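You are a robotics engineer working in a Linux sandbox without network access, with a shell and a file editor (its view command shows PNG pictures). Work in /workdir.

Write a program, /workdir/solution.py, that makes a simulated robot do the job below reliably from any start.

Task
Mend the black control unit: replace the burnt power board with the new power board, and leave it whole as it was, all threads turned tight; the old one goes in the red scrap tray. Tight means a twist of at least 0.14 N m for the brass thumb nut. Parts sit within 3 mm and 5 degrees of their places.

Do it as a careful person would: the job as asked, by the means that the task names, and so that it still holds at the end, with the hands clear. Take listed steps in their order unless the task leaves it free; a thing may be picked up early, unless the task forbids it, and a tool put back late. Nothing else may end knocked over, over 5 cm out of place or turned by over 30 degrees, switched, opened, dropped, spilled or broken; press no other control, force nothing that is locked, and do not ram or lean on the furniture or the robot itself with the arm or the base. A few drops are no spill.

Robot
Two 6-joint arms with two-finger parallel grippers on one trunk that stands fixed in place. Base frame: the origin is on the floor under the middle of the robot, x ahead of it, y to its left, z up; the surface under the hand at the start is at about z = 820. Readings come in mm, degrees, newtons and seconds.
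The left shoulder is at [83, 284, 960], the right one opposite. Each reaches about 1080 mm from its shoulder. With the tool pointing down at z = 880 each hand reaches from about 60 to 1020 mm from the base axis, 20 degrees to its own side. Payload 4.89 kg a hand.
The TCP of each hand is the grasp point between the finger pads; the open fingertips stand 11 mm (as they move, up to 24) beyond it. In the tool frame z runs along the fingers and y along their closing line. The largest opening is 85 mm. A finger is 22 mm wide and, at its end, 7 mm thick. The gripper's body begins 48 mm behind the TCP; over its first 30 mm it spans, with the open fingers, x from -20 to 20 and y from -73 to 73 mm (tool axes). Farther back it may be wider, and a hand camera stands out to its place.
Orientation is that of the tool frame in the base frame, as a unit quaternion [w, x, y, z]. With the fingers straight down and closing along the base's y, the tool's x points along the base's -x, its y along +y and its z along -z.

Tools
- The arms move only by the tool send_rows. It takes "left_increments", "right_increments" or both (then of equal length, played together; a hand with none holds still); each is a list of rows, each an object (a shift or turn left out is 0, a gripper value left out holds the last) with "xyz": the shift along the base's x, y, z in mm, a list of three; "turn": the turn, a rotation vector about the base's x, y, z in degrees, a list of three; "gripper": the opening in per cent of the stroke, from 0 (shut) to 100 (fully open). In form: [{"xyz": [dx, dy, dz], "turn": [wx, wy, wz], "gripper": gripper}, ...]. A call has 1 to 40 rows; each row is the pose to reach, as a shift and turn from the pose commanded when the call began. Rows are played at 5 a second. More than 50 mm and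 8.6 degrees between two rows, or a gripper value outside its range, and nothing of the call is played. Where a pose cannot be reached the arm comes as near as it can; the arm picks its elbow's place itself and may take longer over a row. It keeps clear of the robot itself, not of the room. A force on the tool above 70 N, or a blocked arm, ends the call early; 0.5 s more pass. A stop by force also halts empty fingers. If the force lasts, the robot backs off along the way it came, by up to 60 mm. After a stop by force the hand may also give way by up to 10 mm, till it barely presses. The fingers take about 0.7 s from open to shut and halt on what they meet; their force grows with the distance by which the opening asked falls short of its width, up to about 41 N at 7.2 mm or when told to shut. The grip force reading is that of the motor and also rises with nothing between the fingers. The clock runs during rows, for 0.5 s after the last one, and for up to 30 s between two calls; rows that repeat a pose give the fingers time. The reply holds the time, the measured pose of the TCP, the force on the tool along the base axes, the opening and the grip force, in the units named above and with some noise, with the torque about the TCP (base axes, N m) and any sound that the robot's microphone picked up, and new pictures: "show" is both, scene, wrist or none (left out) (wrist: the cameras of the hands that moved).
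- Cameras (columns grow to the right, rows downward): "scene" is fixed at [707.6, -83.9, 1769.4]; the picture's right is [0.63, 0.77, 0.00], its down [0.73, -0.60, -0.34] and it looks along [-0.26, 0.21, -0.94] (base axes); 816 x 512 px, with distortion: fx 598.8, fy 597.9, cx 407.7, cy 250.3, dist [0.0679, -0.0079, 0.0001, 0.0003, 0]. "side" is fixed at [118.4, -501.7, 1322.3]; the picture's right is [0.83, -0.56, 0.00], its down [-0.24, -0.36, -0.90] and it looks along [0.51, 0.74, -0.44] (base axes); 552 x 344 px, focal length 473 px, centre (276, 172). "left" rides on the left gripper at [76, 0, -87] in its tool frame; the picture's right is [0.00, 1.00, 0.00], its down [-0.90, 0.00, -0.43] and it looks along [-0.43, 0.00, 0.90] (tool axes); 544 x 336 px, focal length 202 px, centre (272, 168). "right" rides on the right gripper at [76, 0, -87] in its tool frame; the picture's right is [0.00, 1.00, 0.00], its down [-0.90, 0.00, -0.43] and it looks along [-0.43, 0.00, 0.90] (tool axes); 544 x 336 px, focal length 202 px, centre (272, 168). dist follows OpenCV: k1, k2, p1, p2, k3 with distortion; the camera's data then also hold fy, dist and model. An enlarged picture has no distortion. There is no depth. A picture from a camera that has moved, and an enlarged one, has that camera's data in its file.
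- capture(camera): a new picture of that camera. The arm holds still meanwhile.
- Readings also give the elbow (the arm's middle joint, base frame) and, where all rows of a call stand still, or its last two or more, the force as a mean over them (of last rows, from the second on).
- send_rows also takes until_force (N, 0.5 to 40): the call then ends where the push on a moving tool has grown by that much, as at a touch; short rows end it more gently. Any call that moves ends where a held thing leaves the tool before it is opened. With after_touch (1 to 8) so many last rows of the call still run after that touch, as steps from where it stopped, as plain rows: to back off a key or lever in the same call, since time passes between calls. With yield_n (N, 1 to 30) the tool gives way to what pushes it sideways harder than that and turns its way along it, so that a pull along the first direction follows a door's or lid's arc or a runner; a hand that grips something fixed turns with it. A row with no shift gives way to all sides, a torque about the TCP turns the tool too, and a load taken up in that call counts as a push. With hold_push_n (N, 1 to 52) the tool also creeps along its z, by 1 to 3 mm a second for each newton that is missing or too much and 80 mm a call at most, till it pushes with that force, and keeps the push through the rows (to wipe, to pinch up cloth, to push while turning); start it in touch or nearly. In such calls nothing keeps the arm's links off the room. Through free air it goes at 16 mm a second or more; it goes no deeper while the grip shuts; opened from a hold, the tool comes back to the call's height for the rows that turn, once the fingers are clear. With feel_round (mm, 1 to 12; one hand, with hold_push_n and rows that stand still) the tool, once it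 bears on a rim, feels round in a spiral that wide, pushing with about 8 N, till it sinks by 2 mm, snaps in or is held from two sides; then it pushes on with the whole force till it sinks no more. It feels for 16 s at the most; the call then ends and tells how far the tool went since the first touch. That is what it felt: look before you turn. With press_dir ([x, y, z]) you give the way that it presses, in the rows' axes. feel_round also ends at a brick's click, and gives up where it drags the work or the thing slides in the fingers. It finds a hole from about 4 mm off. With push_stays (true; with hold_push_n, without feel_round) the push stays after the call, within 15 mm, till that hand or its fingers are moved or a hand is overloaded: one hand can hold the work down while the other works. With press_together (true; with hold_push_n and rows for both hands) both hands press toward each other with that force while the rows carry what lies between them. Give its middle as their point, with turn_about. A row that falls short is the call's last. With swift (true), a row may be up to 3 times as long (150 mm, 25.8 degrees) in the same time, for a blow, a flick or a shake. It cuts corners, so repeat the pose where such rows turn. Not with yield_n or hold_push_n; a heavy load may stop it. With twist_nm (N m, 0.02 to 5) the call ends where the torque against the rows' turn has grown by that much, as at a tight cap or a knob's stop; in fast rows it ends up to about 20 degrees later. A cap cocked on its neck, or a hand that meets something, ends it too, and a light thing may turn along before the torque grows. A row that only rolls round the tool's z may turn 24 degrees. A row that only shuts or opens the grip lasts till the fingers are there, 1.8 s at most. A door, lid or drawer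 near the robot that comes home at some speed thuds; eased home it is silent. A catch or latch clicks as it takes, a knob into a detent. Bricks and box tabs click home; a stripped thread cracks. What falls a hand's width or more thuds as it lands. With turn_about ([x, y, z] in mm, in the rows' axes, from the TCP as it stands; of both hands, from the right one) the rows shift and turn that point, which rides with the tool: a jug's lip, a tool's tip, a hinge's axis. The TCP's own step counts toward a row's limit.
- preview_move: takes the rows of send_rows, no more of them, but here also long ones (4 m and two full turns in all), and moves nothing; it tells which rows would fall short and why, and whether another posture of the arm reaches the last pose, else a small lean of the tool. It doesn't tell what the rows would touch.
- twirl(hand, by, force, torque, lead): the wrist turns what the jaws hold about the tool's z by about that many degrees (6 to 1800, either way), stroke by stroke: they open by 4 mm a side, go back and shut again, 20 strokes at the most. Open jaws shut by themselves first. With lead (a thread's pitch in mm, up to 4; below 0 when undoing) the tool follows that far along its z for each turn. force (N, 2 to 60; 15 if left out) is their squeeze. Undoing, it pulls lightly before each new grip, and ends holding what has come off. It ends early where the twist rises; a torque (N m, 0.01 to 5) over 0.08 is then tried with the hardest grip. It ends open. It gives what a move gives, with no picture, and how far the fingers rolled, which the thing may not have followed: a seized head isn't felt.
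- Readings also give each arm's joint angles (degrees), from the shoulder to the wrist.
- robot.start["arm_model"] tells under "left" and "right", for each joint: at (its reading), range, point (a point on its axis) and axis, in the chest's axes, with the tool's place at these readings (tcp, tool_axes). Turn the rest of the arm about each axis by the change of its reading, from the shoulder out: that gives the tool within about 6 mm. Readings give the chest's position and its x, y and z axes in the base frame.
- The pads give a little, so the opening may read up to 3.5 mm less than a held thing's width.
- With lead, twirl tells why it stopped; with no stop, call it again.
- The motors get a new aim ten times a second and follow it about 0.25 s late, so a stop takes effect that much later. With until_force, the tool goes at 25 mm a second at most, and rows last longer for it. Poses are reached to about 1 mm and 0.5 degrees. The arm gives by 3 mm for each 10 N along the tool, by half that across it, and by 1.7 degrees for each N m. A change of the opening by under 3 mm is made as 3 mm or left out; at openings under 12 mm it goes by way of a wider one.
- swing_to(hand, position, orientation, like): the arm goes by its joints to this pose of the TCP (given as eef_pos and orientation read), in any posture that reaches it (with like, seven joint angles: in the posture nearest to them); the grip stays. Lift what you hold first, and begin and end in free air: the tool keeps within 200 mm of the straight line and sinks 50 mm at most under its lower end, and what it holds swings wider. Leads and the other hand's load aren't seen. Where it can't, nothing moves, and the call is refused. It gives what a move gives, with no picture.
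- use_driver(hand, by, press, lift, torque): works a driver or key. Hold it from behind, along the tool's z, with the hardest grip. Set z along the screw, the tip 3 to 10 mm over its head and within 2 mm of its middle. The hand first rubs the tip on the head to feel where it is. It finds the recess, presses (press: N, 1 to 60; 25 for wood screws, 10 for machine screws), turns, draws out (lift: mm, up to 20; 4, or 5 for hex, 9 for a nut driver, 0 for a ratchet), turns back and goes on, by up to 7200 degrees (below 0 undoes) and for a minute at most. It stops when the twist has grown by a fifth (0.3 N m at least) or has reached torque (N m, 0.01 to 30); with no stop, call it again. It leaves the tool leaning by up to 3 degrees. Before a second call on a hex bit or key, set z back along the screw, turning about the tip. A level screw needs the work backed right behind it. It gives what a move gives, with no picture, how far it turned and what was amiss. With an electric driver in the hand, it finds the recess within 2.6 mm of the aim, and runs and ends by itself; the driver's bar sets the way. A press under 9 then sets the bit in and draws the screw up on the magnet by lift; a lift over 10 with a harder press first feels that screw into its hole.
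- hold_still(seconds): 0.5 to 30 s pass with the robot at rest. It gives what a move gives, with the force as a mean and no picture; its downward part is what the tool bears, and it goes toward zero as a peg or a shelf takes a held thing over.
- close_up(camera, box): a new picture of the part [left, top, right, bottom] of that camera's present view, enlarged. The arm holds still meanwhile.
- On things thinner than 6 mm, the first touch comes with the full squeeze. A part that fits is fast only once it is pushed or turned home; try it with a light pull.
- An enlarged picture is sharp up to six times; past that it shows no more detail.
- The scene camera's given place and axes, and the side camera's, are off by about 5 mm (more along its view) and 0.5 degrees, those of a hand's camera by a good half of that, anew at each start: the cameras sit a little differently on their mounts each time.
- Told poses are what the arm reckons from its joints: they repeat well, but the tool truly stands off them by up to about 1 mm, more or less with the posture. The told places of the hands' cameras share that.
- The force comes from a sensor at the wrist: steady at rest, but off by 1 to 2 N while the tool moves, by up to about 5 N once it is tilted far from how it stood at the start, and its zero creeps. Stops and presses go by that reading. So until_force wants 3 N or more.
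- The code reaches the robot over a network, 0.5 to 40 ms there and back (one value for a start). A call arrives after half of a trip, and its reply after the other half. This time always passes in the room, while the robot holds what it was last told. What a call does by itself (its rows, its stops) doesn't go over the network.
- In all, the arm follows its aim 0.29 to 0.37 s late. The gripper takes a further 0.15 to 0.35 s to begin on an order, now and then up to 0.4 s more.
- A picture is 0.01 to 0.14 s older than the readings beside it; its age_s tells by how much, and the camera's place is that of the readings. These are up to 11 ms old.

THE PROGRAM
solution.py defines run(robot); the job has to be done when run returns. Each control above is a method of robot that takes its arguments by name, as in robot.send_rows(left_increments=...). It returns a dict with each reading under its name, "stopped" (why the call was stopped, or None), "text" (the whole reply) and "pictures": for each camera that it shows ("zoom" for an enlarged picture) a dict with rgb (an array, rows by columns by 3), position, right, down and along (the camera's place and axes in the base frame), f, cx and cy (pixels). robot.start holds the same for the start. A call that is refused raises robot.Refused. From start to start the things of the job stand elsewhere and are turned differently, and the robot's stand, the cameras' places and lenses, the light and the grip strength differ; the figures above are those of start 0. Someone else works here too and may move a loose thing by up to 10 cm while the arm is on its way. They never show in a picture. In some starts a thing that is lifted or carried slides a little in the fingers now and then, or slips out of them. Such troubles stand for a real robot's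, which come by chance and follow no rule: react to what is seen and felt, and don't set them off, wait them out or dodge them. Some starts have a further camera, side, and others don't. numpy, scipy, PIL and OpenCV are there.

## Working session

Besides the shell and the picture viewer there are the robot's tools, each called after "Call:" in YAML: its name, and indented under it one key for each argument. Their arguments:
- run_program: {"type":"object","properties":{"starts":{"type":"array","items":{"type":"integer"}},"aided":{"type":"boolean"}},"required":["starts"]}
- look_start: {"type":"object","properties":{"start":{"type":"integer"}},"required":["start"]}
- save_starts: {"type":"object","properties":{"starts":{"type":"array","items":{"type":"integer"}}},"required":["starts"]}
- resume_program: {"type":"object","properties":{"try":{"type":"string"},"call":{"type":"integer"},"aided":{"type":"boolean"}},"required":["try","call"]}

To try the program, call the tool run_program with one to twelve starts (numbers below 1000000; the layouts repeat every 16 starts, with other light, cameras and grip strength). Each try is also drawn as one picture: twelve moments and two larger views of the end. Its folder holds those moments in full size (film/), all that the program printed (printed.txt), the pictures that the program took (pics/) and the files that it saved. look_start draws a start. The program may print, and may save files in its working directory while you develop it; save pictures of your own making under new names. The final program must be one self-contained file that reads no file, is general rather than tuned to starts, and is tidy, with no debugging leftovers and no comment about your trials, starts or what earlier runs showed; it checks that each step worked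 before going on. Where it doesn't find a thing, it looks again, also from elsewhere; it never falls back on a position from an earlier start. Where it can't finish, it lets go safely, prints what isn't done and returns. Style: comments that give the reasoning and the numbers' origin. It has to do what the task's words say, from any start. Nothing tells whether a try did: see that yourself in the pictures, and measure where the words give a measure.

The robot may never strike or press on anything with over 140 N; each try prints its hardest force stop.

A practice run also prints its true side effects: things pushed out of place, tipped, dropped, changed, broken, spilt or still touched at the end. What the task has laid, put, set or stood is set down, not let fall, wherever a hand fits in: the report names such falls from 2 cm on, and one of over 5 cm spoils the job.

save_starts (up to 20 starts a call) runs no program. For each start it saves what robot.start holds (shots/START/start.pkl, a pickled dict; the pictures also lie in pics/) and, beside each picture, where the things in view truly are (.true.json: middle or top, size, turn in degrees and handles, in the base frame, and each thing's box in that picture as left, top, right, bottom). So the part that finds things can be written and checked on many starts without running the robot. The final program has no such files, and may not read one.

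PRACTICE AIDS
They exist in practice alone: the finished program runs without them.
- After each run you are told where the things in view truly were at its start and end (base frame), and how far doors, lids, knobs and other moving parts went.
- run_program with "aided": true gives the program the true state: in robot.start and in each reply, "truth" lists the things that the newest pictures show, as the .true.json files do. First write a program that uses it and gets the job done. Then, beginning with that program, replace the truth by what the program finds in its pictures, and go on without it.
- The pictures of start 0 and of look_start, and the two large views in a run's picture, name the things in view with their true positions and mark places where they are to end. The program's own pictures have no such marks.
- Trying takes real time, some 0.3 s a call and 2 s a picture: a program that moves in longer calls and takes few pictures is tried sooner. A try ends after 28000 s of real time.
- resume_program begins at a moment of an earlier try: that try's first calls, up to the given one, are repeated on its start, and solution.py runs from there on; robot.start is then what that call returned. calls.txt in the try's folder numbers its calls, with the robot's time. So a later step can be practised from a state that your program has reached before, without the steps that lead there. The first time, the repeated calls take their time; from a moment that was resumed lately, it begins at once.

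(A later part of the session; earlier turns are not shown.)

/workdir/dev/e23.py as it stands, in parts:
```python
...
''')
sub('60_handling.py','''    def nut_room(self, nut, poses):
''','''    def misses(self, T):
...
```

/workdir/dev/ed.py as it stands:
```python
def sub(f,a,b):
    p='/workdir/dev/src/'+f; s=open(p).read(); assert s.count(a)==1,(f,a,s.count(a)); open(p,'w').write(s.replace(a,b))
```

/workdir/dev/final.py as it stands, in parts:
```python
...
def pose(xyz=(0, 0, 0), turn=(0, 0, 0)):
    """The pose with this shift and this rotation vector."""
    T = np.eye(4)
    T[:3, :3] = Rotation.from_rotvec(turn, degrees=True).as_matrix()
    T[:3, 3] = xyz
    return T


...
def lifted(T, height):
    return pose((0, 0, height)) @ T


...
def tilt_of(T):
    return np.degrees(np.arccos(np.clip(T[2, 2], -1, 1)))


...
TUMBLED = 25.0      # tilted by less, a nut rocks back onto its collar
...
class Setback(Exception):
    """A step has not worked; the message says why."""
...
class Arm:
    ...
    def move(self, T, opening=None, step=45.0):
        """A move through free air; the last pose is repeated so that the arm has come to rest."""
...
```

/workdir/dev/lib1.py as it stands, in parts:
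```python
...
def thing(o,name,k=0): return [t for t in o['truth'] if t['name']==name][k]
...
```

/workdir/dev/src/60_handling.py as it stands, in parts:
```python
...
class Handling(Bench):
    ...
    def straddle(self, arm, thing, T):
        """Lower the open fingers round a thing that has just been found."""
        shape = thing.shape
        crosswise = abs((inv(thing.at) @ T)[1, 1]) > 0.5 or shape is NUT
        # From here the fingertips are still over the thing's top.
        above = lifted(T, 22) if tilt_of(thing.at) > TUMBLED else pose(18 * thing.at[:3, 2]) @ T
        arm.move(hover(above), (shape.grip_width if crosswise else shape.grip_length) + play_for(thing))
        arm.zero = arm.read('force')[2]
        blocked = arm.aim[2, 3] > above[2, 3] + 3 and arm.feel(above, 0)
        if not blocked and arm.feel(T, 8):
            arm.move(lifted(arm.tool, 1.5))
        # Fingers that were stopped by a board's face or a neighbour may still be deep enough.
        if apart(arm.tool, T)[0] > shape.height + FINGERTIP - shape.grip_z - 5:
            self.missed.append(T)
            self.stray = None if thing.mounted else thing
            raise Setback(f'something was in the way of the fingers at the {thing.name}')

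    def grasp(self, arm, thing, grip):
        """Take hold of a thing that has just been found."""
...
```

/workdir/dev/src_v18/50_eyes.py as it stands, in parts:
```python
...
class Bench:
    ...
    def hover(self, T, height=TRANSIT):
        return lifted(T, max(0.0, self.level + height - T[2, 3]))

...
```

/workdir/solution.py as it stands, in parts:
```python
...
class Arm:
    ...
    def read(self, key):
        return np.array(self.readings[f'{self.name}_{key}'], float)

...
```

```bash
cd /workdir; cat dev/src/65_holding.py dev/src/70_repair.py
```

```text
# ----------------------------------------------------------------------------
# Holding the case down. It weighs 5 N and slides easily: the logic board's plug
# would lift it, and a nut would spin it from about 0.1 N m on.
# ----------------------------------------------------------------------------

# Dips to be tried in turn: those that only the beaker would meet, the bowl too, and any.
CLUTTER = (range(25), range(25, 50), range(50, 100))


@dataclass
class Hold:
    arm: Arm
    at: np.ndarray
    opening: float
    balls: np.ndarray
    clutter: int        # how far the arm dips into the 100 mm that unknown things may stand up
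    way: list = None    # poses that lead there from the arm's home


class Holding(Recovery):

    def holds(self, arm, poses, opening, case):
        """Those of the poses that an arm reaches while it stays above tray and parts (22 mm)."""
        poses = list(filter(arm.reaches, poses))
        balls = np.reshape([arm.balls(T, opening) for T in poses], (-1, len(arm.balls(arm.home, 0)), 4))
        return [Hold(arm, T, opening, some, int(dips.max()))
                for T, some, dips in zip(poses, balls, self.dips(balls, case))
                if np.all(some[:, 2] - some[:, 3] > TABLE + 27)]

    def way_to(self, hold, waiting):
        """Poses that lead from an arm's home to its hold, past the other arm's balls, or None."""
        arm, T = hold.arm, hold.at
        near = lifted(T @ pose((0, 0, -70)), 25)
        behind = T[:3, 2] * (-1, -1, 0) / norm(T[:2, 2])
        aside = np.array([0, -arm.side, 0])
        # To pass under or round the other arm's wrist, the hand may have to come in from farther off.
        for shift in ([], [120 * behind], [240 * behind], [120 * aside], [240 * aside]):
            way = [pose(xyz) @ near for xyz in shift] + [near, lifted(T, 10)]
            path = [P for ends in zip([arm.home] + way, way) for P in arm.path(*ends)]
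            if all(arm.reaches(P) and gap(arm.balls(P, hold.opening), waiting) > ELBOW_ROOM
                   for P in reversed(path)):
                return way
        return None

    def best_hold(self, holds, busy, waiting):
        """The first of the holds that clear the clutter and the other arm best, or None.

        That arm's balls are those that it sweeps at work, and those while it waits for the hold.
        Holds much like one that was missed come last.
        """
        options = []
        for hold in holds:
            space, misses = gap(hold.balls, busy), sum(apart(hold.at, T)[1] < 35 for T in self.missed)
            if space > ELBOW_ROOM:
                options.append(((misses, round((hold.clutter - min(space, 25)) / 5)), hold))
        for _, hold in sorted(options, key=lambda option: option[0])[:20]:
            hold.way = self.way_to(hold, waiting)
            if hold.way:
                return hold
        return None

    def rim_hold(self, case):
        """The arm and grip that draw the logic board out, and the hold that goes with them, or None.

        The other hand comes in along the case, leaning by 50 degrees, and rests a fingertip
        on either long rim: an opening of 74 mm puts the pads' middles over them.
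        """
        for clutter, (arm, other), turn, end in itertools.product(
                CLUTTER, itertools.permutations(self.arms.values()), (180, 90, 270), (0, 180)):
            grip = grip_pose(LOGIC, end + turn)
            T = case @ LOGIC_SEAT @ grip
            rest = case @ flat(0, 0, 0, end) @ pose((-48, 0, RIM + 19), (0, -50, 0)) @ DOWN
            if arm.reaches(T, hover(T)):
                holds = self.holds(other, [rest, rest @ HALF_TURN], 74, case)
                balls = arm.balls(T, 18)
                hold = self.best_hold([hold for hold in holds if hold.clutter in clutter], balls, balls)
                if hold:
                    return arm, grip, hold
        return None

    def lid_hold(self, case, seat):
        """The range that the wrist can turn a nut through, and the hold that goes with it, or None.

        The shut fingers press on the flat of the lid between its fins and its edge, best
        far from the nut. Their lowest corner lies about 9 mm off the middle of their end.
        """
        poses = []
        toward_nut = case if seat[0, 3] > 0 else case @ HALF_TURN
        for x, lean, swing, roll in itertools.product(
                (-48, -20, 5), (40, 50), sorted(range(-150, 151, 15), key=abs), (90, -90, 0, 180)):
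            end = flat(x, np.copysign(26, -swing), LID_TOP + 9 * np.sin(np.radians(lean)), swing)
            poses.append(toward_nut @ end @ pose(turn=(0, -lean, 0)) @ flat(0, 0, FINGERTIP, roll) @ DOWN)
        holds = self.holds(self.helper, poses, 0, case)
        point = apply(case @ seat, (0, 0, NUT.grip_z))
        # Long strokes save time, but keeping out of the clutter comes first.
        for clutter, span in itertools.product(CLUTTER, (2 * WRIST_TURN, 220, 110)):
            for low in np.arange(-WRIST_TURN, WRIST_TURN - span + 1, 55):
                work = [self.hand.upright(point, turn) for turn in np.linspace(low, low + span, int(span / 15))]
                work += [hover(T) for T in work]
                if self.hand.reaches(*work):
                    busy = np.concatenate([self.hand.balls(T, 28) for T in work])
                    waiting = self.hand.balls(hover(self.hand.upright(point, low + span / 2)), 28)
                    hold = self.best_hold([hold for hold in holds if hold.clutter in clutter], busy, waiting)
                    if hold:
                        return low, low + span, hold
        return None

    @contextmanager
    def holding(self, hold):
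        """Keep the case pressed down with about 15 N."""
        arm, passed = hold.arm, []
        self.missed.append(hold.at)
        try:
            for T in hold.way[:-1]:
                passed.append(T)
                arm.move(T, hold.opening)
            passed.append(hold.way[-1])
            zero = arm.read('force')[2]
            if (arm.feel(hold.way[-1], 0, 6) or not arm.feel(lifted(hold.at, -8), 18)
                    or arm.tool[2, 3] > hold.at[2, 3] + 5):
                raise Setback('the second hand did not meet the case where it should')
            for _ in range(4):
                missing = 15 - (arm.read('force')[2] - zero)
                if missing > 2:     # the arm gives by about 0.3 mm a newton
                    arm.play([(lifted(arm.aim, -0.3 * missing * share), None) for share in (0.5, 1, 1)])
            self.missed.pop()
            yield
        finally:
            for T in reversed(passed):
                arm.move(T, step=5 if T is hold.way[-1] else 45)
            self.rest(arm)


# ----------------------------------------------------------------------------
# The repair. Each step starts from what it finds, so that it can be tried again.
# ----------------------------------------------------------------------------

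PITCH = 1.0             # of the studs' thread
TURNS = 6.1             # from the thread's start to the lid
TIGHT = 0.14            # N m, as the task says


class Repair(Holding):

    def __init__(self, robot):
        super().__init__(robot)
        self.origin = None      # where the unit stood, if it had to be brought nearer

    def find_case(self):
        """Look at the case from straight above, with the hand in line with it."""
        def vantage():
            hand = self.hand
            options = [self.case.at @ flat(0, 0, TRANSIT, end) @ DOWN for end in (0, 180)]
            options = [T for T in options if hand.reaches(T)]
            if not options:
                return self.overlook(self.case)
            return hand, min(options, key=lambda T: abs(hand.split(T)[5] - hand.split(hand.aim)[5]))

        self.case.shape = UNIT if self.lid.mounted else CASE
        self.find(self.case, vantage)

    def keep_berths(self, drawing_arm):
        """Keep a place free for each part, the hardest to serve first; tells whether all got one.

        The two power boards, if they have to change grips on their way, share one place.
        """
        for thing in self.things:
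            thing.berth = None
        for thing, goals, exact in ((self.new, self.seats(self.new), True),
                                    (self.burnt, self.tray_places(), False)):
            if not self.plan(thing, thing.at, goals, exact):
                self.burnt.berth = self.parking(thing, goals, exact).goal
        for thing in (self.logic, self.lid, *self.nuts):
            arms = [self.hand, drawing_arm] if thing is self.logic else [self.hand]
            thing.berth = next(self.spots(thing, arms), [None])[0]
            if thing.berth is None:
                return False
        return True

    def workable(self, T):
        """Whether the job can be done, with 6 mm of reach to spare, on a unit that stands at T."""
        standing, farther = self.case.at, pose((6, 0, 0)) @ T
        self.note(self.case, T)
        try:
            drawing = self.rim_hold(farther)
            return (drawing and all(self.lid_hold(farther, seat) for seat in NUT_SEATS)
                    and self.keep_berths(drawing[0]))
        except Setback:
            return False
        finally:
            self.note(self.case, standing)

    def bring_near(self):
        """If the two arms cannot work on the unit where it stands, carry it to where they can."""
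        case = self.case

        def planner():
            for thing in self.things:
                thing.berth = None
            distance = np.maximum(*(norm(self.grid - arm.base, axis=-1) for arm in self.arms.values()))
            for goals in itertools.islice(self.spots(case, [self.hand], cost=3 * distance), 15):
                for goal in sorted(goals, key=lambda goal: apart(goal, case.at)[1])[:8]:
                    plan = self.plan(case, case.at, [goal])
                    if plan and self.workable(goal):
                        return plan
            raise Setback('there is no place where both hands can work on the unit')

        self.find_case()
        if not self.workable(case.at):
            if self.origin is None:
                self.origin = case.at
            self.set_down(self.fetch(case, planner))
            self.chart()

    def put_back(self):
        """A unit that is well within the task's 5 cm and 30 degrees of its place is spared another carry."""
        if self.origin is not None and np.any(np.greater(apart(self.origin, self.case.at), (35, 20))):
            self.set_down(self.take(self.case, [self.origin], False))

    def rolls(self, point, start, end, rise=0.0):
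        """Steps that roll the upright hand about a point, from one turn of the wrist to another."""
        shares = np.linspace(0, 1, int(np.ceil(abs(end - start) / 23.8)) + 1)[1:]      # 24 degrees a row
        return [(self.hand.upright(point + UP * rise * s, start + (end - start) * s), None) for s in shares]

    def regrip(self, point, start, end, opening):
        """Steps that let go of a nut, turn the wrist back and take it again."""
        here = self.hand.upright(point, start)
        return [(here, None), (here, NUT.grip_width + 6), *self.rolls(point, start, end),
                (self.hand.upright(point, end), opening)]

    @contextmanager
    def at_nut(self, nut):
        """Have the hand over a nut and the unit held down; gives the ends of the wrist's stroke."""
        self.find_case()
        found = self.lid_hold(self.case.at, nut.seat)
        if not found:
            raise Setback('no second hand can reach the lid to hold it down')
        low, high, hold = found
        hand, before = self.hand, self.case.at
        waiting = hover(hand.upright(nut.at[:3, 3], (low + high) / 2))
        self.travel(hand, waiting, 28)
        with self.holding(hold):
            # Pressing may have shifted it a little; the two hands now hide much of it.
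            if not self.confirm(hand.name, self.case, sure=0.25) or max(apart(before, self.case.at)) > 4:
                raise Setback('the unit has moved')
            try:
                yield low, high
            finally:
                self.let_go(hand)
                hand.move(waiting)

    def unscrew(self, nut):
        """Turn a nut off its stud and lift it away."""
        hand = self.hand
        with self.at_nut(nut) as (low, high):
            travel = (high - low) / 360 * PITCH
            start = apply(nut.at, (0, 0, NUT.grip_z))
            self.straddle(hand, nut, hand.upright(start, low))
            hand.set_fingers(0)
            for stroke in range(int(2 * TURNS * PITCH / travel)):
                point = start + UP * min(stroke * travel, TURNS * PITCH)
                # An opening of 16 mm squeezes with about 25 N.
                steps = self.regrip(point, high, low, 16) if stroke else []
                hand.play(steps + self.rolls(point, low, high, travel))
                if (stroke + 1) * travel > (TURNS + 0.2) * PITCH:
                    self.clasp(hand, nut, lifted(nut.at, TURNS * PITCH))
                    if self.draw():
                        return self.lift()
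                    self.load = None
            raise Setback(f'the {nut.name} does not come off')

    def unplug(self, logic):
        """Draw the logic board out; it is a push fit, which holds more than the case weighs."""
        self.find_case()
        found = self.rim_hold(self.case.at)
        if not found:
            raise Setback('no second hand can reach the case to hold it down')
        arm, grip, hold = found
        self.travel(arm, logic.at @ grip)
        self.grasp(arm, logic, grip)
        with self.holding(hold):
            if not self.draw(10):       # its plug lets go at about 6 N
                raise Setback('the logic board does not come out')
        self.lift()

    def pick_off(self, lid):
        self.find_case()
        self.fetch(lid, lambda: self.parking(lid))

    def remove(self, thing, draw):
        """Take a part off the unit and leave it on the table."""
        if thing.mounted:
            draw(thing)
            self.park()

    def tray_places(self):
        """Either way along the tray, a board fits in it within 18 degrees."""
        return [self.tray.at @ flat(0, 0, TRAY_FLOOR, end + yaw) for end in (0, 180) for yaw in (0, -18, 18)]

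    def scrap(self):
        if self.burnt.mounted:
            self.find_case()
        self.find(self.tray)
        if not self.scrapped():
            self.set_down(self.take(self.burnt, self.tray_places(), False))
            self.find(self.tray)
        if not self.scrapped():
            raise Setback('the burnt power board is not in the tray')

    def insert(self, thing, tips, rest):
        """Bring a part down over studs or pins with their tips at that height, to rest mm over its seat."""
        hand = self.hand
        self.find_case()
        goal = self.take(thing, self.seats(thing), True)
        entry = tips - thing.seat[2, 3]
        # A part that twice seems too high may have slid down in the fingers; a look will then tell.
        for allowed in (1.5, min(SAG, entry - rest - 3)):
            self.carry(goal)
            height = self.lower(goal, entry, exact=True)
            if rest + 1.5 < height < entry + 3:     # it stands on the tips, or the lid's 3 mm lip on the rim
                hand.play([(hand.aim, None)] * 5, hold_push_n=8, feel_round=4)
                self.check_hold()
                height = self.height_over(goal)
            if -2.5 < height - rest < allowed:
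                thing.mounted, thing.at = True, goal
                return
        raise Setback(f'the {thing.name} does not go down into its place')

    def leave_seated(self, thing, rest=0.0):
        """Let go of a part in its seat, which may have been dragged a little, and see that it lies there."""
        held = self.hand.tool @ inv(self.load.grip)
        self.release(slid(lifted(self.case.at @ thing.seat, rest), held))
        self.travel(self.hand, self.hand.aim, OPEN)
        if not (self.confirm(self.hand.name, thing) and self.sits(thing)):
            self.stray = thing
            raise Setback(f'the {thing.name} does not lie in its place')

    def fit_loose(self, thing, tips, rest=0.0):
        """Fit a part that simply rests in its place."""
        if not thing.mounted:
            self.insert(thing, tips, rest)
            self.leave_seated(thing, rest)

    def fit_logic(self):
        """The logic board rests 1 mm high until about 15 N snap it into its plug."""
        hand, logic = self.hand, self.logic
        if logic.mounted:
            self.find_case()
            grip = self.plan(logic, logic.at, [logic.at], True).grip
            self.travel(hand, logic.at @ grip)
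            self.grasp(hand, logic, grip)
        else:
            self.insert(logic, STUD_TIP, 1)
        snapped, zero = False, hand.read('force')[2]
        while not snapped and hand.read('force')[2] < zero + 28 and self.height_over(logic.at) > -4:
            snapped = 'snap' in hand.play([(lifted(hand.aim, -depth), None) for depth in (1, 2, 2)])['text']
        pressed = hand.read('force')[2] > zero + 25
        hand.move(hand.tool)
        self.leave_seated(logic)
        if not (snapped or pressed):
            raise Setback('the logic board does not snap in')

    def tighten(self, point, start):
        """Turn a nut on with the hardest grip, 2 degrees at a time; returns the greatest twist.

        It goes from snug to tight within 4 degrees. Half as much again as the task asks
        covers the sensor's noise and the thread's friction.
        """
        hand, twist = self.hand, 0.0
        zero = hand.read('moment')[2]
        hand.set_fingers(0)
        for turn in np.arange(start - 2, start - 61, -2):
            hand.play([(hand.upright(point, turn), None)] * 2)
            twist = max(twist, hand.read('moment')[2] - zero)
            if twist > 1.5 * TIGHT:
                break
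        return twist, turn

    def fit_nut(self, nut):
        hand = self.hand
        self.fit_loose(nut, STUD_TIP, NUT_REST)
        with self.at_nut(nut) as (low, high):
            travel = (high - low) / 360 * PITCH
            point = apply(nut.at, (0, 0, NUT.grip_z + 1))
            self.straddle(hand, nut, hand.upright(point, high))
            turn = high
            for turns in (TURNS + 0.3, 1, 1, 2):
                for _ in range(int(np.ceil(turns * PITCH / travel))):
                    # 1.5 mm of push start the thread; so light a grip slips once the nut is snug.
                    pushed = point - 1.5 * UP
                    hand.play(self.regrip(point, turn, high, 17) + [(hand.upright(pushed, high), None)]
                              + self.rolls(pushed, high, low, -travel))
                    turn = low
                hand.play(self.regrip(point, turn, high, None) + [(hand.upright(point, high), None)])
                twist, turn = self.tighten(point, high)
                if hand.read('gripper_width') < 14:
                    self.stray = nut
                    raise Setback(f'the {nut.name} has come off its stud')
                if twist > 1.35 * TIGHT:
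                    return
            raise Setback(f'the {nut.name} does not come tight')

    def steps(self):
        """What has to be done, in its order: words, method and arguments."""
        return [
            ('find the things', self.survey),
            ('bring the unit within reach', self.bring_near),
            ('calibrate the cameras', self.calibrate),
            *((f'take off the {nut.name}', self.remove, nut, self.unscrew) for nut in self.nuts),
            ('take off the lid', self.remove, self.lid, self.pick_off),
            ('take out the logic board', self.remove, self.logic, self.unplug),
            ('lay the burnt power board in the scrap tray', self.scrap),
            ('fit the new power board', self.fit_loose, self.new, PIN_TIP),
            ('plug in the logic board', self.fit_logic),
            ('put on the lid', self.fit_loose, self.lid, STUD_TIP),
            *((f'screw the {nut.name} tight', self.fit_nut, nut) for nut in self.nuts),
            ('put the unit back', self.put_back),
        ]

    def withdraw(self):
        """Set down what is still held, wherever it first touches, and take both hands away."""
        self.let_go(*self.arms.values())
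        if self.load:
            with suppress(Setback):
                self.park()
        if self.load:
            self.drop_off()
            self.let_go(*self.arms.values())
        for arm in self.arms.values():
            self.rest(arm)


def run(robot):
    repair = Repair(robot)
    steps = repair.steps()
    try:
        while steps:
            repair.persist(*steps[0][1:])
            del steps[0]
    except (Setback, robot.Refused) as reason:
        print(f'Stopped: {reason}. Not done:', '; '.join(step[0] for step in steps))
    try:
        repair.withdraw()
    except (Setback, robot.Refused) as reason:
        print(f'The hands could not be taken away: {reason}.')
```

```bash
cd /workdir/dev; python - <<'E'
from ed import sub
sub('60_handling.py', """        above = lifted(T, 22) if tilt_of(thing.at) > TUMBLED else pose(18 * thing.at[:3, 2]) @ T
        arm.move(hover(above),""", """        above = lifted(T, 22) if tilt_of(thing.at) > TUMBLED else pose(18 * thing.at[:3, 2]) @ T
        self.missed.append(T)
        arm.move(hover(above),""")
sub('60_handling.py', """            self.missed.append(T)
            self.stray = None if thing.mounted else thing
            raise Setback(f'something was in the way of the fingers at the {thing.name}')
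""", """            self.stray = None if thing.mounted else thing
            raise Setback(f'something was in the way of the fingers at the {thing.name}')
        self.missed.pop()
""")
E
grep -n "def straddle" -A20 src/60_handling.py; cat x_nutdrop.py; cat build.sh; sh build.sh "dev/state.py dev/x_nutdrop.py"; cat src/50_eyes.py
```

```text
137:    def straddle(self, arm, thing, T):
138-        """Lower the open fingers round a thing that has just been found."""
139-        shape = thing.shape
140-        crosswise = abs((inv(thing.at) @ T)[1, 1]) > 0.5 or shape is NUT
141-        # From here the fingertips are still over the thing's top.
142-        above = lifted(T, 22) if tilt_of(thing.at) > TUMBLED else pose(18 * thing.at[:3, 2]) @ T
143-        self.missed.append(T)
144-        arm.move(hover(above), (shape.grip_width if crosswise else shape.grip_length) + play_for(thing))
145-        arm.zero = arm.read('force')[2]
146-        blocked = arm.aim[2, 3] > above[2, 3] + 3 and arm.feel(above, 0)
147-        if not blocked and arm.feel(T, 8):
148-            arm.move(lifted(arm.tool, 1.5))
149-        # Fingers that were stopped by a board's face or a neighbour may still be deep enough.
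150-        if apart(arm.tool, T)[0] > shape.height + FINGERTIP - shape.grip_z - 5:
151-            self.stray = None if thing.mounted else thing
152-            raise Setback(f'something was in the way of the fingers at the {thing.name}')
153-        self.missed.pop()
154-
155-    def grasp(self, arm, thing, grip):
156-        """Take hold of a thing that has just been found."""
157-        self.straddle(arm, thing, thing.at @ grip)
def nut_drop(rep, nut, rng, where):
    done = []
    def step():
        if done: return
        rep.fetch(nut, lambda: rep.parking(nut)); arm, grip = rep.load.arm, rep.load.grip
        room = distance_transform_edt(rep.bare & ~rep.footprint(rep.case) & ~rep.footprint(rep.tray) & ~rep.footprint(rep.new), CELL); inland = rep.inland()
        best = None
        for _ in range(3000):
            p = rep.case.at[:3, 3] + rng.uniform(70, 260) * heading(rng.uniform(0, 360)); T = arm.upright(np.r_[p[:2], TABLE + TRANSIT], 0)
            if not arm.reaches(T) or rep.at_points(room, p) < 15 or rep.at_points(inland, p) < 110: continue
            merit = norm((p - arm.base)[:2]) if where == 'far' else rng.uniform()
            if best is None or merit > best[0]: best = merit, T
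        T = best[1] @ pose(turn=(0, rng.uniform(-12, 12), 0)); T = T if arm.reaches(T) else best[1]
        rep.travel(arm, T, step=30); rep.check_hold(); arm.set_fingers(32); arm.set_fingers(0); done.append(1)
        LOG('DROP', _n['call'], nut.name, T[:3, 3])
        rep.load, rep.stray = None, nut; rep.note(nut, flat(*T[:2, 3], TABLE)); arm.move(arm.aim); dump_state(rep, 'dropped ' + nut.name)
        raise Setback('.')
    rep.persist(step); LOG('RECOVERED', _n['call'], nut.name, nut.mounted)
def run(robot):
    rep = Repair(_Robot(robot)); rng = np.random.default_rng(int(np.asarray(robot.start['pictures']['scene']['rgb']).sum()))
    try:
        for words, *step in rep.steps()[:4]: rep.persist(*step)
        print([(a.calibrated, a.mount[:3, 3].round(1).tolist()) for a in rep.arms.values()])
        for where in ('far', 'any', 'far'): nut_drop(rep, rep.nuts[0], rng, where)
        rep.persist(rep.fit_nut, rep.nuts[0]); print('Done')
    except (Setback, robot.Refused) as e:
        print('Stopped', e)
    rep.withdraw()
cd /workdir; cat dev/src/*.py > dev/final.py; if [ "$1" = final ]; then cp dev/final.py solution.py; else cat dev/final.py dev/debug.py $1 > solution.py; fi; python -c "import solution" && wc -l solution.py
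2461 solution.py


# ----------------------------------------------------------------------------
# Keeping track of the things on the bench.
# ----------------------------------------------------------------------------

CELL = 3.0              # of the chart of bare table
LEVEL_SLACK = (5, 5, 0.2, 0.05, 0.05, 5)    # a part that lies flat on a known support
ROUGH_SLACK = (5, 5, 4, 0.5, 0.5, 5)        # the same, with the stated errors of a camera's pose
FREE_SLACK = (5, 5, 6, 5, 5, 5)             # one that may lie on anything
HELD_SLACK = (2, 1.5, 4, 1, 3, 1)           # the pads let a part slide and tip only in their plane


@dataclass(eq=False)
class Thing:
    name: str
    shape: Shape
    seat: np.ndarray = None     # its place in the case
    mounted: bool = False       # whether it sits there
    at: np.ndarray = None       # its pose where it last rested
    berth: np.ndarray = None    # a place on the table that is kept free for it


class Bench:
    """The robot, the things of the job and the ways to find them."""

    def __init__(self, robot):
        self.robot = robot
        readings = dict(robot.start)
        self.arms = {name: Arm(robot, name, readings) for name in ('right', 'left')}
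        self.hand, self.helper = self.arms.values()     # the one that works, the one that holds
        self.fixed_cameras = [name for name in ('scene', 'side') if name in robot.start['pictures']]
        self.case = Thing('control unit', UNIT)
        self.tray = Thing('scrap tray', TRAY)
        self.new = Thing('new power board', POWER, POWER_SEAT)
        self.burnt = Thing('burnt power board', BURNT, POWER_SEAT, True)
        self.logic = Thing('logic board', LOGIC, LOGIC_SEAT, True)
        self.lid = Thing('lid', LID, LID_SEAT, True)
        self.nuts = [Thing(f'{which} thumb nut', NUT, seat, True)
                     for which, seat in zip(('first', 'second'), NUT_SEATS)]
        self.things = [self.case, self.tray, self.new, self.burnt, self.logic, self.lid, *self.nuts]
        self.grid = level_grid((700, -120), 630, TABLE, CELL)
        self.bare = np.zeros(self.grid.shape[:2], bool)     # table with at most those things on it
        self.specks = np.zeros_like(self.bare)              # where small things of other jobs may lie

    def note(self, thing, T):
        """Record a thing's pose; the parts in the case go with it."""
        thing.at = T
        for part in self.things:
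            if thing is self.case and part.mounted:
                part.at = T @ part.seat

    def surroundings(self, thing):
        """The blocks of all the job's other things."""
        return [block for other in self.things if other is not thing and other.at is not None
                for block in placed(other.shape.body, other.at)]

    def idle(self, arm):
        """The other arm."""
        return self.helper if arm is self.hand else self.hand

    def rise(self, arm):
        if is_low(arm):
            arm.move(hover(arm.aim), step=25)

    def rest(self, arm):
        if apart(arm.aim, arm.home)[0] > 10:
            self.rise(arm)
            arm.move(arm.home)

    def travel(self, arm, T, opening=None, step=45.0):
        """Bring a hand over T, above all things, with the other arm out of the way."""
        self.rest(self.idle(arm))
        self.rise(arm)
        arm.move(hover(T), opening, step)

    def view(self, camera, shape=None, T=None, box=None):
        """A new picture of all that a camera sees, of a box of it, or of a part at T if that is in view."""
        frame = View(self.robot.start['pictures'][camera])
        if camera in self.arms:
            arm = self.arms[camera]
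            frame.told, frame.mount = arm.tool @ arm.lens, arm.mount
        size = np.array(frame.rgb.shape[1::-1])
        box = box or (0, 0, *size)
        if shape:
            x, y = np.add(shape.half, 12)
            corners = list(itertools.product((-x, x), (-y, y), (shape.face, shape.height)))
            uv = frame.project(apply(T, corners))[0]
            middle = (uv.min(axis=0) + uv.max(axis=0)) / 2
            if not frame.holds(middle):
                return None
            half = np.maximum(uv.max(axis=0) - middle, size / 12)    # sharp up to six times
            box = (*np.maximum(middle - half, 0), *np.minimum(middle + half, size))
        reply = self.robot.close_up(camera=camera, box=[int(edge) for edge in box])
        return View(reply['pictures']['zoom'], frame.mount)

    def is_twin(self, view, thing, T):
        """Whether what a picture shows at T is the other nut, or the other power board."""
        for pair in (self.nuts, (self.new, self.burnt)):
            poses = [T] + [other.at for other in pair if other is not thing and other.at is not None]
            if thing in pair and len(poses) > 1:
                uv, pixel = view.project([apply(P, UP * thing.shape.face) for P in poses])
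                return norm(uv[1] - uv[0]) * pixel[0] < 1.5 * thing.shape.half[1]
        return False

    def confirm(self, camera, thing, guess=None, sure=0.5):
        """Look closely for a thing at a guess, or where it was; if it is there, note its pose.

        Fingers and tall parts may hide up to half of its edges. The case and the tray stand flat;
        a part that does not fit well as it was guessed may lie aslant, and a nut any way up.
        """
        guess = thing.at if guess is None else guess
        view = self.view(camera, thing.shape, guess)
        if view is None:
            return False
        level = LEVEL_SLACK if camera in self.arms and self.arms[camera].calibrated else ROUGH_SLACK
        tries = [(level, sure)] if thing.shape.tall else [(level, sure + 0.1), (FREE_SLACK, sure)]
        if thing.shape is NUT:
            tries = tries[:1] if tilt_of(guess) < TUMBLED else []
        for slack, least in tries:
            T, score = fit([view], thing.shape, guess, slack, 6)
            if slack is FREE_SLACK and score < 0.7 and tilt_of(inv(guess) @ T) > 4:     # it may slant yet more
                T, score = max((T, score), fit([view], thing.shape, T, slack, 6), key=lambda found: found[1])
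            if thing.shape in (POWER, BURNT):
                other, other_score = fit([view], thing.shape, T @ HALF_TURN, slack, 3)
                if other_score > score + 0.05:
                    T, score = other, other_score
            if score > least:
                self.note(thing, slid(guess, T) if slack is level else T)
                return True
        T = fit_outline([view], guess) if thing.shape is NUT else None
        if T is None or self.is_twin(view, thing, T):
            return False
        self.note(thing, T)
        return True

    def sight(self, camera, thing, radius):
        """Seek a thing in a camera's whole view, within radius of where it was."""
        view = self.view(camera)
        middle, heights = (700, 0), [TABLE]
        if thing.at is not None:
            middle = thing.at[:2, 3]
            if not thing.shape.tall:    # a fallen part may lie on another, in the case or on top of it
                heights += [TABLE + 25, TABLE + 50]
        guesses = sum((seek(view, thing.shape, middle, radius, z) for z in heights), [])
        guesses.sort(key=lambda guess: -guess[0])
        for guess in [T for _, T in guesses if not self.is_twin(view, thing, T)][:4]:
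            # Only the lid's label tells from afar which way round a thing lies;
            # the others are taken to have turned by less than a quarter.
            if thing.at is not None and thing.shape not in (LID, UNIT, NUT) and apart(guess, thing.at)[1] > 90:
                guess = guess @ HALF_TURN
            if self.confirm(camera, thing, guess):
                return True
        return False

    def lookout(self, place, turn, height=210, arms=None):
        """An arm and its pose high over a place, or as near to that as one reaches."""
        point = np.r_[place[:2], TABLE + height]
        for back, arm in itertools.product(range(0, 900, 10), arms or self.arms.values()):
            way = (arm.base + (400, 0, 0) - point) * (1, 1, 0)
            T = arm.upright(point + back * way / norm(way), turn)
            if arm.reaches(T):
                return arm, T
        raise Setback('no camera gets over the place')

    def overlook(self, thing):
        """A lookout on a thing; where the hand stops short, its camera is turned to the far side."""
        arm, T = self.lookout(thing.at[:, 3], 0, 160)
        if norm((T - thing.at)[:2, 3]) > 25:
            return self.lookout(thing.at[:, 3], 160)
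        return arm, T

    def circle(self, place, turns, height):
        """Bring a hand's camera to one side of a place after another; yields the camera."""
        for turn in turns:
            arm, T = self.lookout(place, turn, height)
            self.travel(arm, T, OPEN)
            yield arm.name

    def search(self, thing):
        """Seek a thing with every camera and from several places."""
        places = [(550, -200), (800, -150), (750, 100), (450, 50)]
        if thing.at is not None:
            places.insert(0, thing.at[:2, 3])
        for place in places:
            if any(self.sight(camera, thing, 500) for camera in self.fixed_cameras):
                return
            if any(self.sight(camera, thing, 400) for camera in self.circle(place, (0, 110, -110), 210)):
                return
            for arm in self.arms.values():
                self.rest(arm)
        raise Setback(f'the {thing.name} is nowhere to be seen')

    def find(self, thing, vantage=None):
        """Make sure of a thing's pose from close by; vantage gives the arm and its pose for that.

        Things may have been moved or have fallen, so this ends only when the thing is seen
        where the hand was sent for it, if need be from another side than the hidden one.
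        """
        for _ in range(5):
            arm, T = vantage() if vantage else self.overlook(thing)
            self.travel(arm, T, OPEN)
            expected = thing.at
            seen = self.confirm(arm.name, thing) or self.sight(arm.name, thing, 130)
            if not seen and not any(self.confirm(camera, thing)
                                    for camera in self.circle(expected[:, 3], (-120, 0, 120), 150)):
                self.search(thing)
                continue
            distance, angle = apart(expected, thing.at)
            if thing.shape is NUT:      # its turn about its axis does not show, and its lean only roughly
                angle = tilt_of(inv(expected) @ thing.at) / 2
            if distance < 12 and angle < 12:
                if not seen:
                    self.travel(arm, T, OPEN)
                return
        raise Setback(f'the {thing.name} cannot be seen clearly')

    def survey(self):
        """Find the things of the job and chart the bare table round the unit."""
        self.rest(self.helper)
        for thing in (self.case, self.new, self.tray):
            self.search(thing)
            self.bare |= self.footprint(thing, 10)
        self.find(self.case)
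        self.chart()

    def chart(self):
        """Table is bare where any view shows it so, for the others may be hidden there.

        But the cameras' errors shift a thing such as a fuse by its own width from view
        to view, so whatever is smaller than 40 mm square counts wherever it was seen.
        """
        views = []
        # The second place is on the working hand's side, where it reaches most of the table.
        for aside, turn in ((0, -120), (0, 0), (0, 120), (-200, 120), (-200, 0), (-200, -120)):
            self.travel(*self.lookout(self.case.at[:2, 3] + (0, aside), turn, arms=[self.hand]), OPEN)
            views.append(self.view(self.hand.name))
        for view in (*views, self.view('scene')):
            bare = bare_table(view, self.grid)
            self.bare |= bare
            self.specks |= islands(bare, (40 / CELL) ** 2)
        self.bare = self.bare & ~self.specks | self.footprint(self.case, 10)    # 10 mm take in its shadow

    def fit_mount(self, arm, sure):
        """Find how a hand's camera really sits, from the unit's edges; tells if that share of them agrees.

        Only its true mount makes the unit stand at one place from all sides and heights.
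        """
        case, views = self.case, []
        for height, turn in ((210, -120), (210, 0), (210, 120), (TRANSIT, 120), (TRANSIT, 0), (TRANSIT, -120)):
            self.travel(*self.lookout(case.at[:, 3], turn, height, [arm]))
            views.append(self.view(arm.name, UNIT, case.at))
        views = [view for view in views if view]
        T, score = fit(views, UNIT, case.at, LEVEL_SLACK, 8, calibrate=True)
        if score > sure:
            arm.mount, arm.calibrated = views[0].mount, True
            self.note(case, slid(case.at, T))
        return score > sure

    def calibrate(self):
        """Only the working hand cannot do without; the other one may have to look from farther off."""
        self.find(self.case, lambda: self.lookout(self.case.at[:, 3], -120, arms=[self.hand]))
        if not self.fit_mount(self.hand, 0.6):
            raise Setback('the hand camera could not be calibrated')
        self.fit_mount(self.helper, 0.45)

    def footprint(self, thing, margin=0, T=None):
        """The points of the chart that a thing covers."""
        local = apply(inv(levelled(thing.at if T is None else T)), self.grid)[..., :2]
        return np.all(abs(local) < np.add(thing.shape.half, thing.shape.margin) + margin, axis=-1)

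    def at_points(self, chart, points):
        cells = np.rint((points[..., 1::-1] - self.grid[0, 0, 1::-1]) / CELL).astype(int)
        return chart[tuple(np.moveaxis(np.clip(cells, 0, len(chart) - 1), -1, 0))]

    def dips(self, balls, case):
        """How far each ball dips into the 100 mm that unknown things may stand up beside the case."""
        beside = norm(balls[..., :2] - case[:2, 3], axis=-1) > 110
        unknown = self.at_points(distance_transform_edt(self.bare, CELL), balls) < balls[..., 3]
        return np.maximum(TABLE + 100 + balls[..., 3] - balls[..., 2], 0) * (beside & unknown)

    def inland(self):
        """How far each point of the chart lies within the table's edges."""
        patches = label(self.bare)[0]
        top = np.argwhere(patches == np.bincount(patches[self.bare]).argmax())
        hull = cv2.fillConvexPoly(np.zeros(patches.shape, np.uint8), cv2.convexHull(np.int32(top[:, ::-1])), 1)
        return distance_transform_edt(hull, CELL)

    def spots(self, thing, arms, reach=REACH, cost=0.0):
        """Poses on bare table for a thing that the arms reach, place by place from the unit outward."""
        free = self.bare.copy()
        for other in self.things:
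            T = other.berth if other.mounted else other.at
            if other is not thing and T is not None:
                free &= ~self.footprint(other, T=T)
        x, y = np.add(thing.shape.half, thing.shape.margin)
        room = distance_transform_edt(free, CELL)
        if thing.shape is NUT:      # off its own end of the unit, but a nut may roll, so not near the edge
            end = apply(self.case.at, 2 * thing.seat[:3, 3])
            cost = cost + norm(self.grid - end, axis=-1) - 1.5 * np.minimum(self.inland(), 150)
        else:                       # a place well away from edges and clutter is worth a longer way
            cost = cost + norm(self.grid - self.case.at[:3, 3], axis=-1) - 1.5 * np.minimum(room, 90)
        for arm in arms:
            cost[norm(self.grid[..., :2] - arm.base[:2], axis=-1) > reach] = np.inf
        probes = [(*xy, 0) for xy in itertools.product(np.linspace(-x, x, 13), np.linspace(-y, y, 8))]
        # The wider margin keeps a neighbour's edge from being taken for the thing's own.
        for margin in (20, 10, 5):
            left = np.where(room > y + margin, cost, np.inf)
            while np.isfinite(left.min()):
                point = self.grid[np.unravel_index(left.argmin(), left.shape)]
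                left[norm(self.grid - point, axis=-1) < 14] = np.inf
                poses = [flat(*point, yaw) for yaw in range(0, 360, 15)]
                clear = self.at_points(room, np.array([apply(T, probes) for T in poses])).min(axis=1) > margin
                if clear.any():
                    yield list(itertools.compress(poses, clear))
```

Call:
run_program:
  starts: [312]

```text
start 312: the program ran to its end; ended at 707 s after 450 calls; force stops 0; side effects: none; picture: runs/049_start312/film.png
truly, at the start (base frame, mm): control unit case middle [787.0, -122.0, 850.0], turned -15.0 degrees; new power board middle [616.0, -53.0, 831.0], turned 6.0 degrees; control unit lid middle [781.0, -120.0, 870.0], turned -15.0 degrees; brass thumb nut middle [731.0, -107.0, 875.0], turned -15.0 degrees; brass thumb nut middle [831.0, -134.0, 875.0], turned -15.0 degrees; ctl scrap top [459.0, 58.0, 824.0], turned -45.0 degrees; steel parts dish middle [608.0, 184.0, 841.0], turned -45.0 degrees; soft paint brush middle [750.0, 255.0, 828.0], turned -37.0 degrees; red scrap tray middle [459.0, 58.0, 831.0], turned -45.0 degrees; smoky glass fuse middle [770.0, 79.0, 825.0], turned -59.0 degrees; clear glass fuse middle [751.0, 46.0, 825.0], turned -33.0 degrees; wash bowl middle [788.0, 392.0, 854.0], turned -45.0 degrees; power lock switch middle [830.0, 8.0, 853.0], turned to -13.0 degrees (shut -13.0, open 13.0); lab beaker middle [898.0, 233.0, 867.0], turned -45.0 degrees; throttle knob middle [865.0, -26.0, 860.0], turned to 0.0 degrees (shut 0.0, open 230.0); test throttle box middle [852.0, -18.0, 834.0], turned -45.0 degrees
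truly, at the end (base frame, mm): control unit case middle [787.0, -123.0, 850.0], turned -15.0 degrees; new power board middle [616.0, -53.0, 831.0], turned 6.0 degrees; control unit lid middle [780.0, -121.0, 870.0], turned -15.0 degrees; brass thumb nut middle [730.0, -107.0, 875.0], turned -15.0 degrees; brass thumb nut middle [831.0, -135.0, 875.0], turned -38.0 degrees; ctl scrap top [459.0, 58.0, 824.0], turned -45.0 degrees
truly, parts that move: power lock switch turns from -13 (shut) to 13 (open) degrees: -13 at the start, -13 to -13 on the way, -13 at the end; throttle knob turns from 0 (shut) to 230 (open) degrees: 0 at the start, 0 to 0 on the way, 0 at the end
[(True, [-0.8, -1.6, 3.1]), (True, [0.7, -1.0, -0.2])]
Trying again: ..
Trying again: ..
Trying again: ..
Done
```

```bash
cd /workdir; grep -E "DROP|SETBACK|RECOVERED" runs/049_start312/log.txt; grep -E "DROP" runs/048_start312/log.txt; sh dev/build.sh final; awk 'length>112' solution.py | wc -l; python -m pyflakes solution.py 2>&1 | head; grep -nE "LOG|open\(|pickle|truth|start [0-9]|run [0-9]|trial|TODO|debug" solution.py | grep -v LOGIC | head; python - <<'E'
import ast,re
src=open('solution.py').read(); t=ast.parse(src)
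names=[n.name for n in ast.walk(t) if isinstance(n,(ast.FunctionDef,ast.ClassDef))]
for n in t.body:
    if isinstance(n,ast.Assign):
        for x in ast.walk(n.targets[0]):
            if isinstance(x,ast.Name): names.append(x.id)
    if isinstance(n,(ast.Import,ast.ImportFrom)): names+= [a.asname or a.name for a in n.names]
print([n for n in set(names) if len(re.findall(r'\b'+re.escape(n)+r'\b',src))<2])
E
cp solution.py dev/final_v32.py; rm -rf dev/src_v32; cp -r dev/src dev/src_v32; cat dev/src/00_head.py
```

```text
DROP 104 first thumb nut [ 896.83 -116.45  932.  ]
SETBACK 105 .
RECOVERED 119 first thumb nut False
DROP 132 first thumb nut [755.23 -16.32 932.  ]
SETBACK 133 .
RECOVERED 217 first thumb nut False
DROP 230 first thumb nut [ 907.72 -148.29  932.  ]
SETBACK 231 .
RECOVERED 385 first thumb nut False
DROP 104 first thumb nut [ 942.43 -301.24  932.  ]
DROP 132 first thumb nut [754.99 -16.28 932.  ]
DROP 232 first thumb nut [ 899.96 -127.17  932.  ]
2325 solution.py
0
python3.13: No module named pyflakes
[]
"""Replace the burnt power board of the black control unit.

The unit is a stack on two threaded studs: power board, logic board, lid and two brass
thumb nuts. The right hand takes it apart, laying each part on bare table, puts the burnt
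board in the red tray, and builds it up again on the new board. The left hand holds the
light case down while the nuts are turned and the logic board is drawn.

A part is looked at from close by before it is taken and after it is put down, every move
into contact ends by touch, and a step that has not worked is tried again after whatever
fell has been found and laid flat.
"""

import itertools
from contextlib import contextmanager, suppress
from dataclasses import dataclass, replace

import cv2
import numpy as np
from numpy.linalg import inv, norm
from scipy.ndimage import (binary_closing, binary_dilation, binary_erosion, binary_opening,
                           distance_transform_edt, gaussian_filter, gaussian_filter1d, label)
from scipy.optimize import least_squares
from scipy.spatial.transform import Rotation
```

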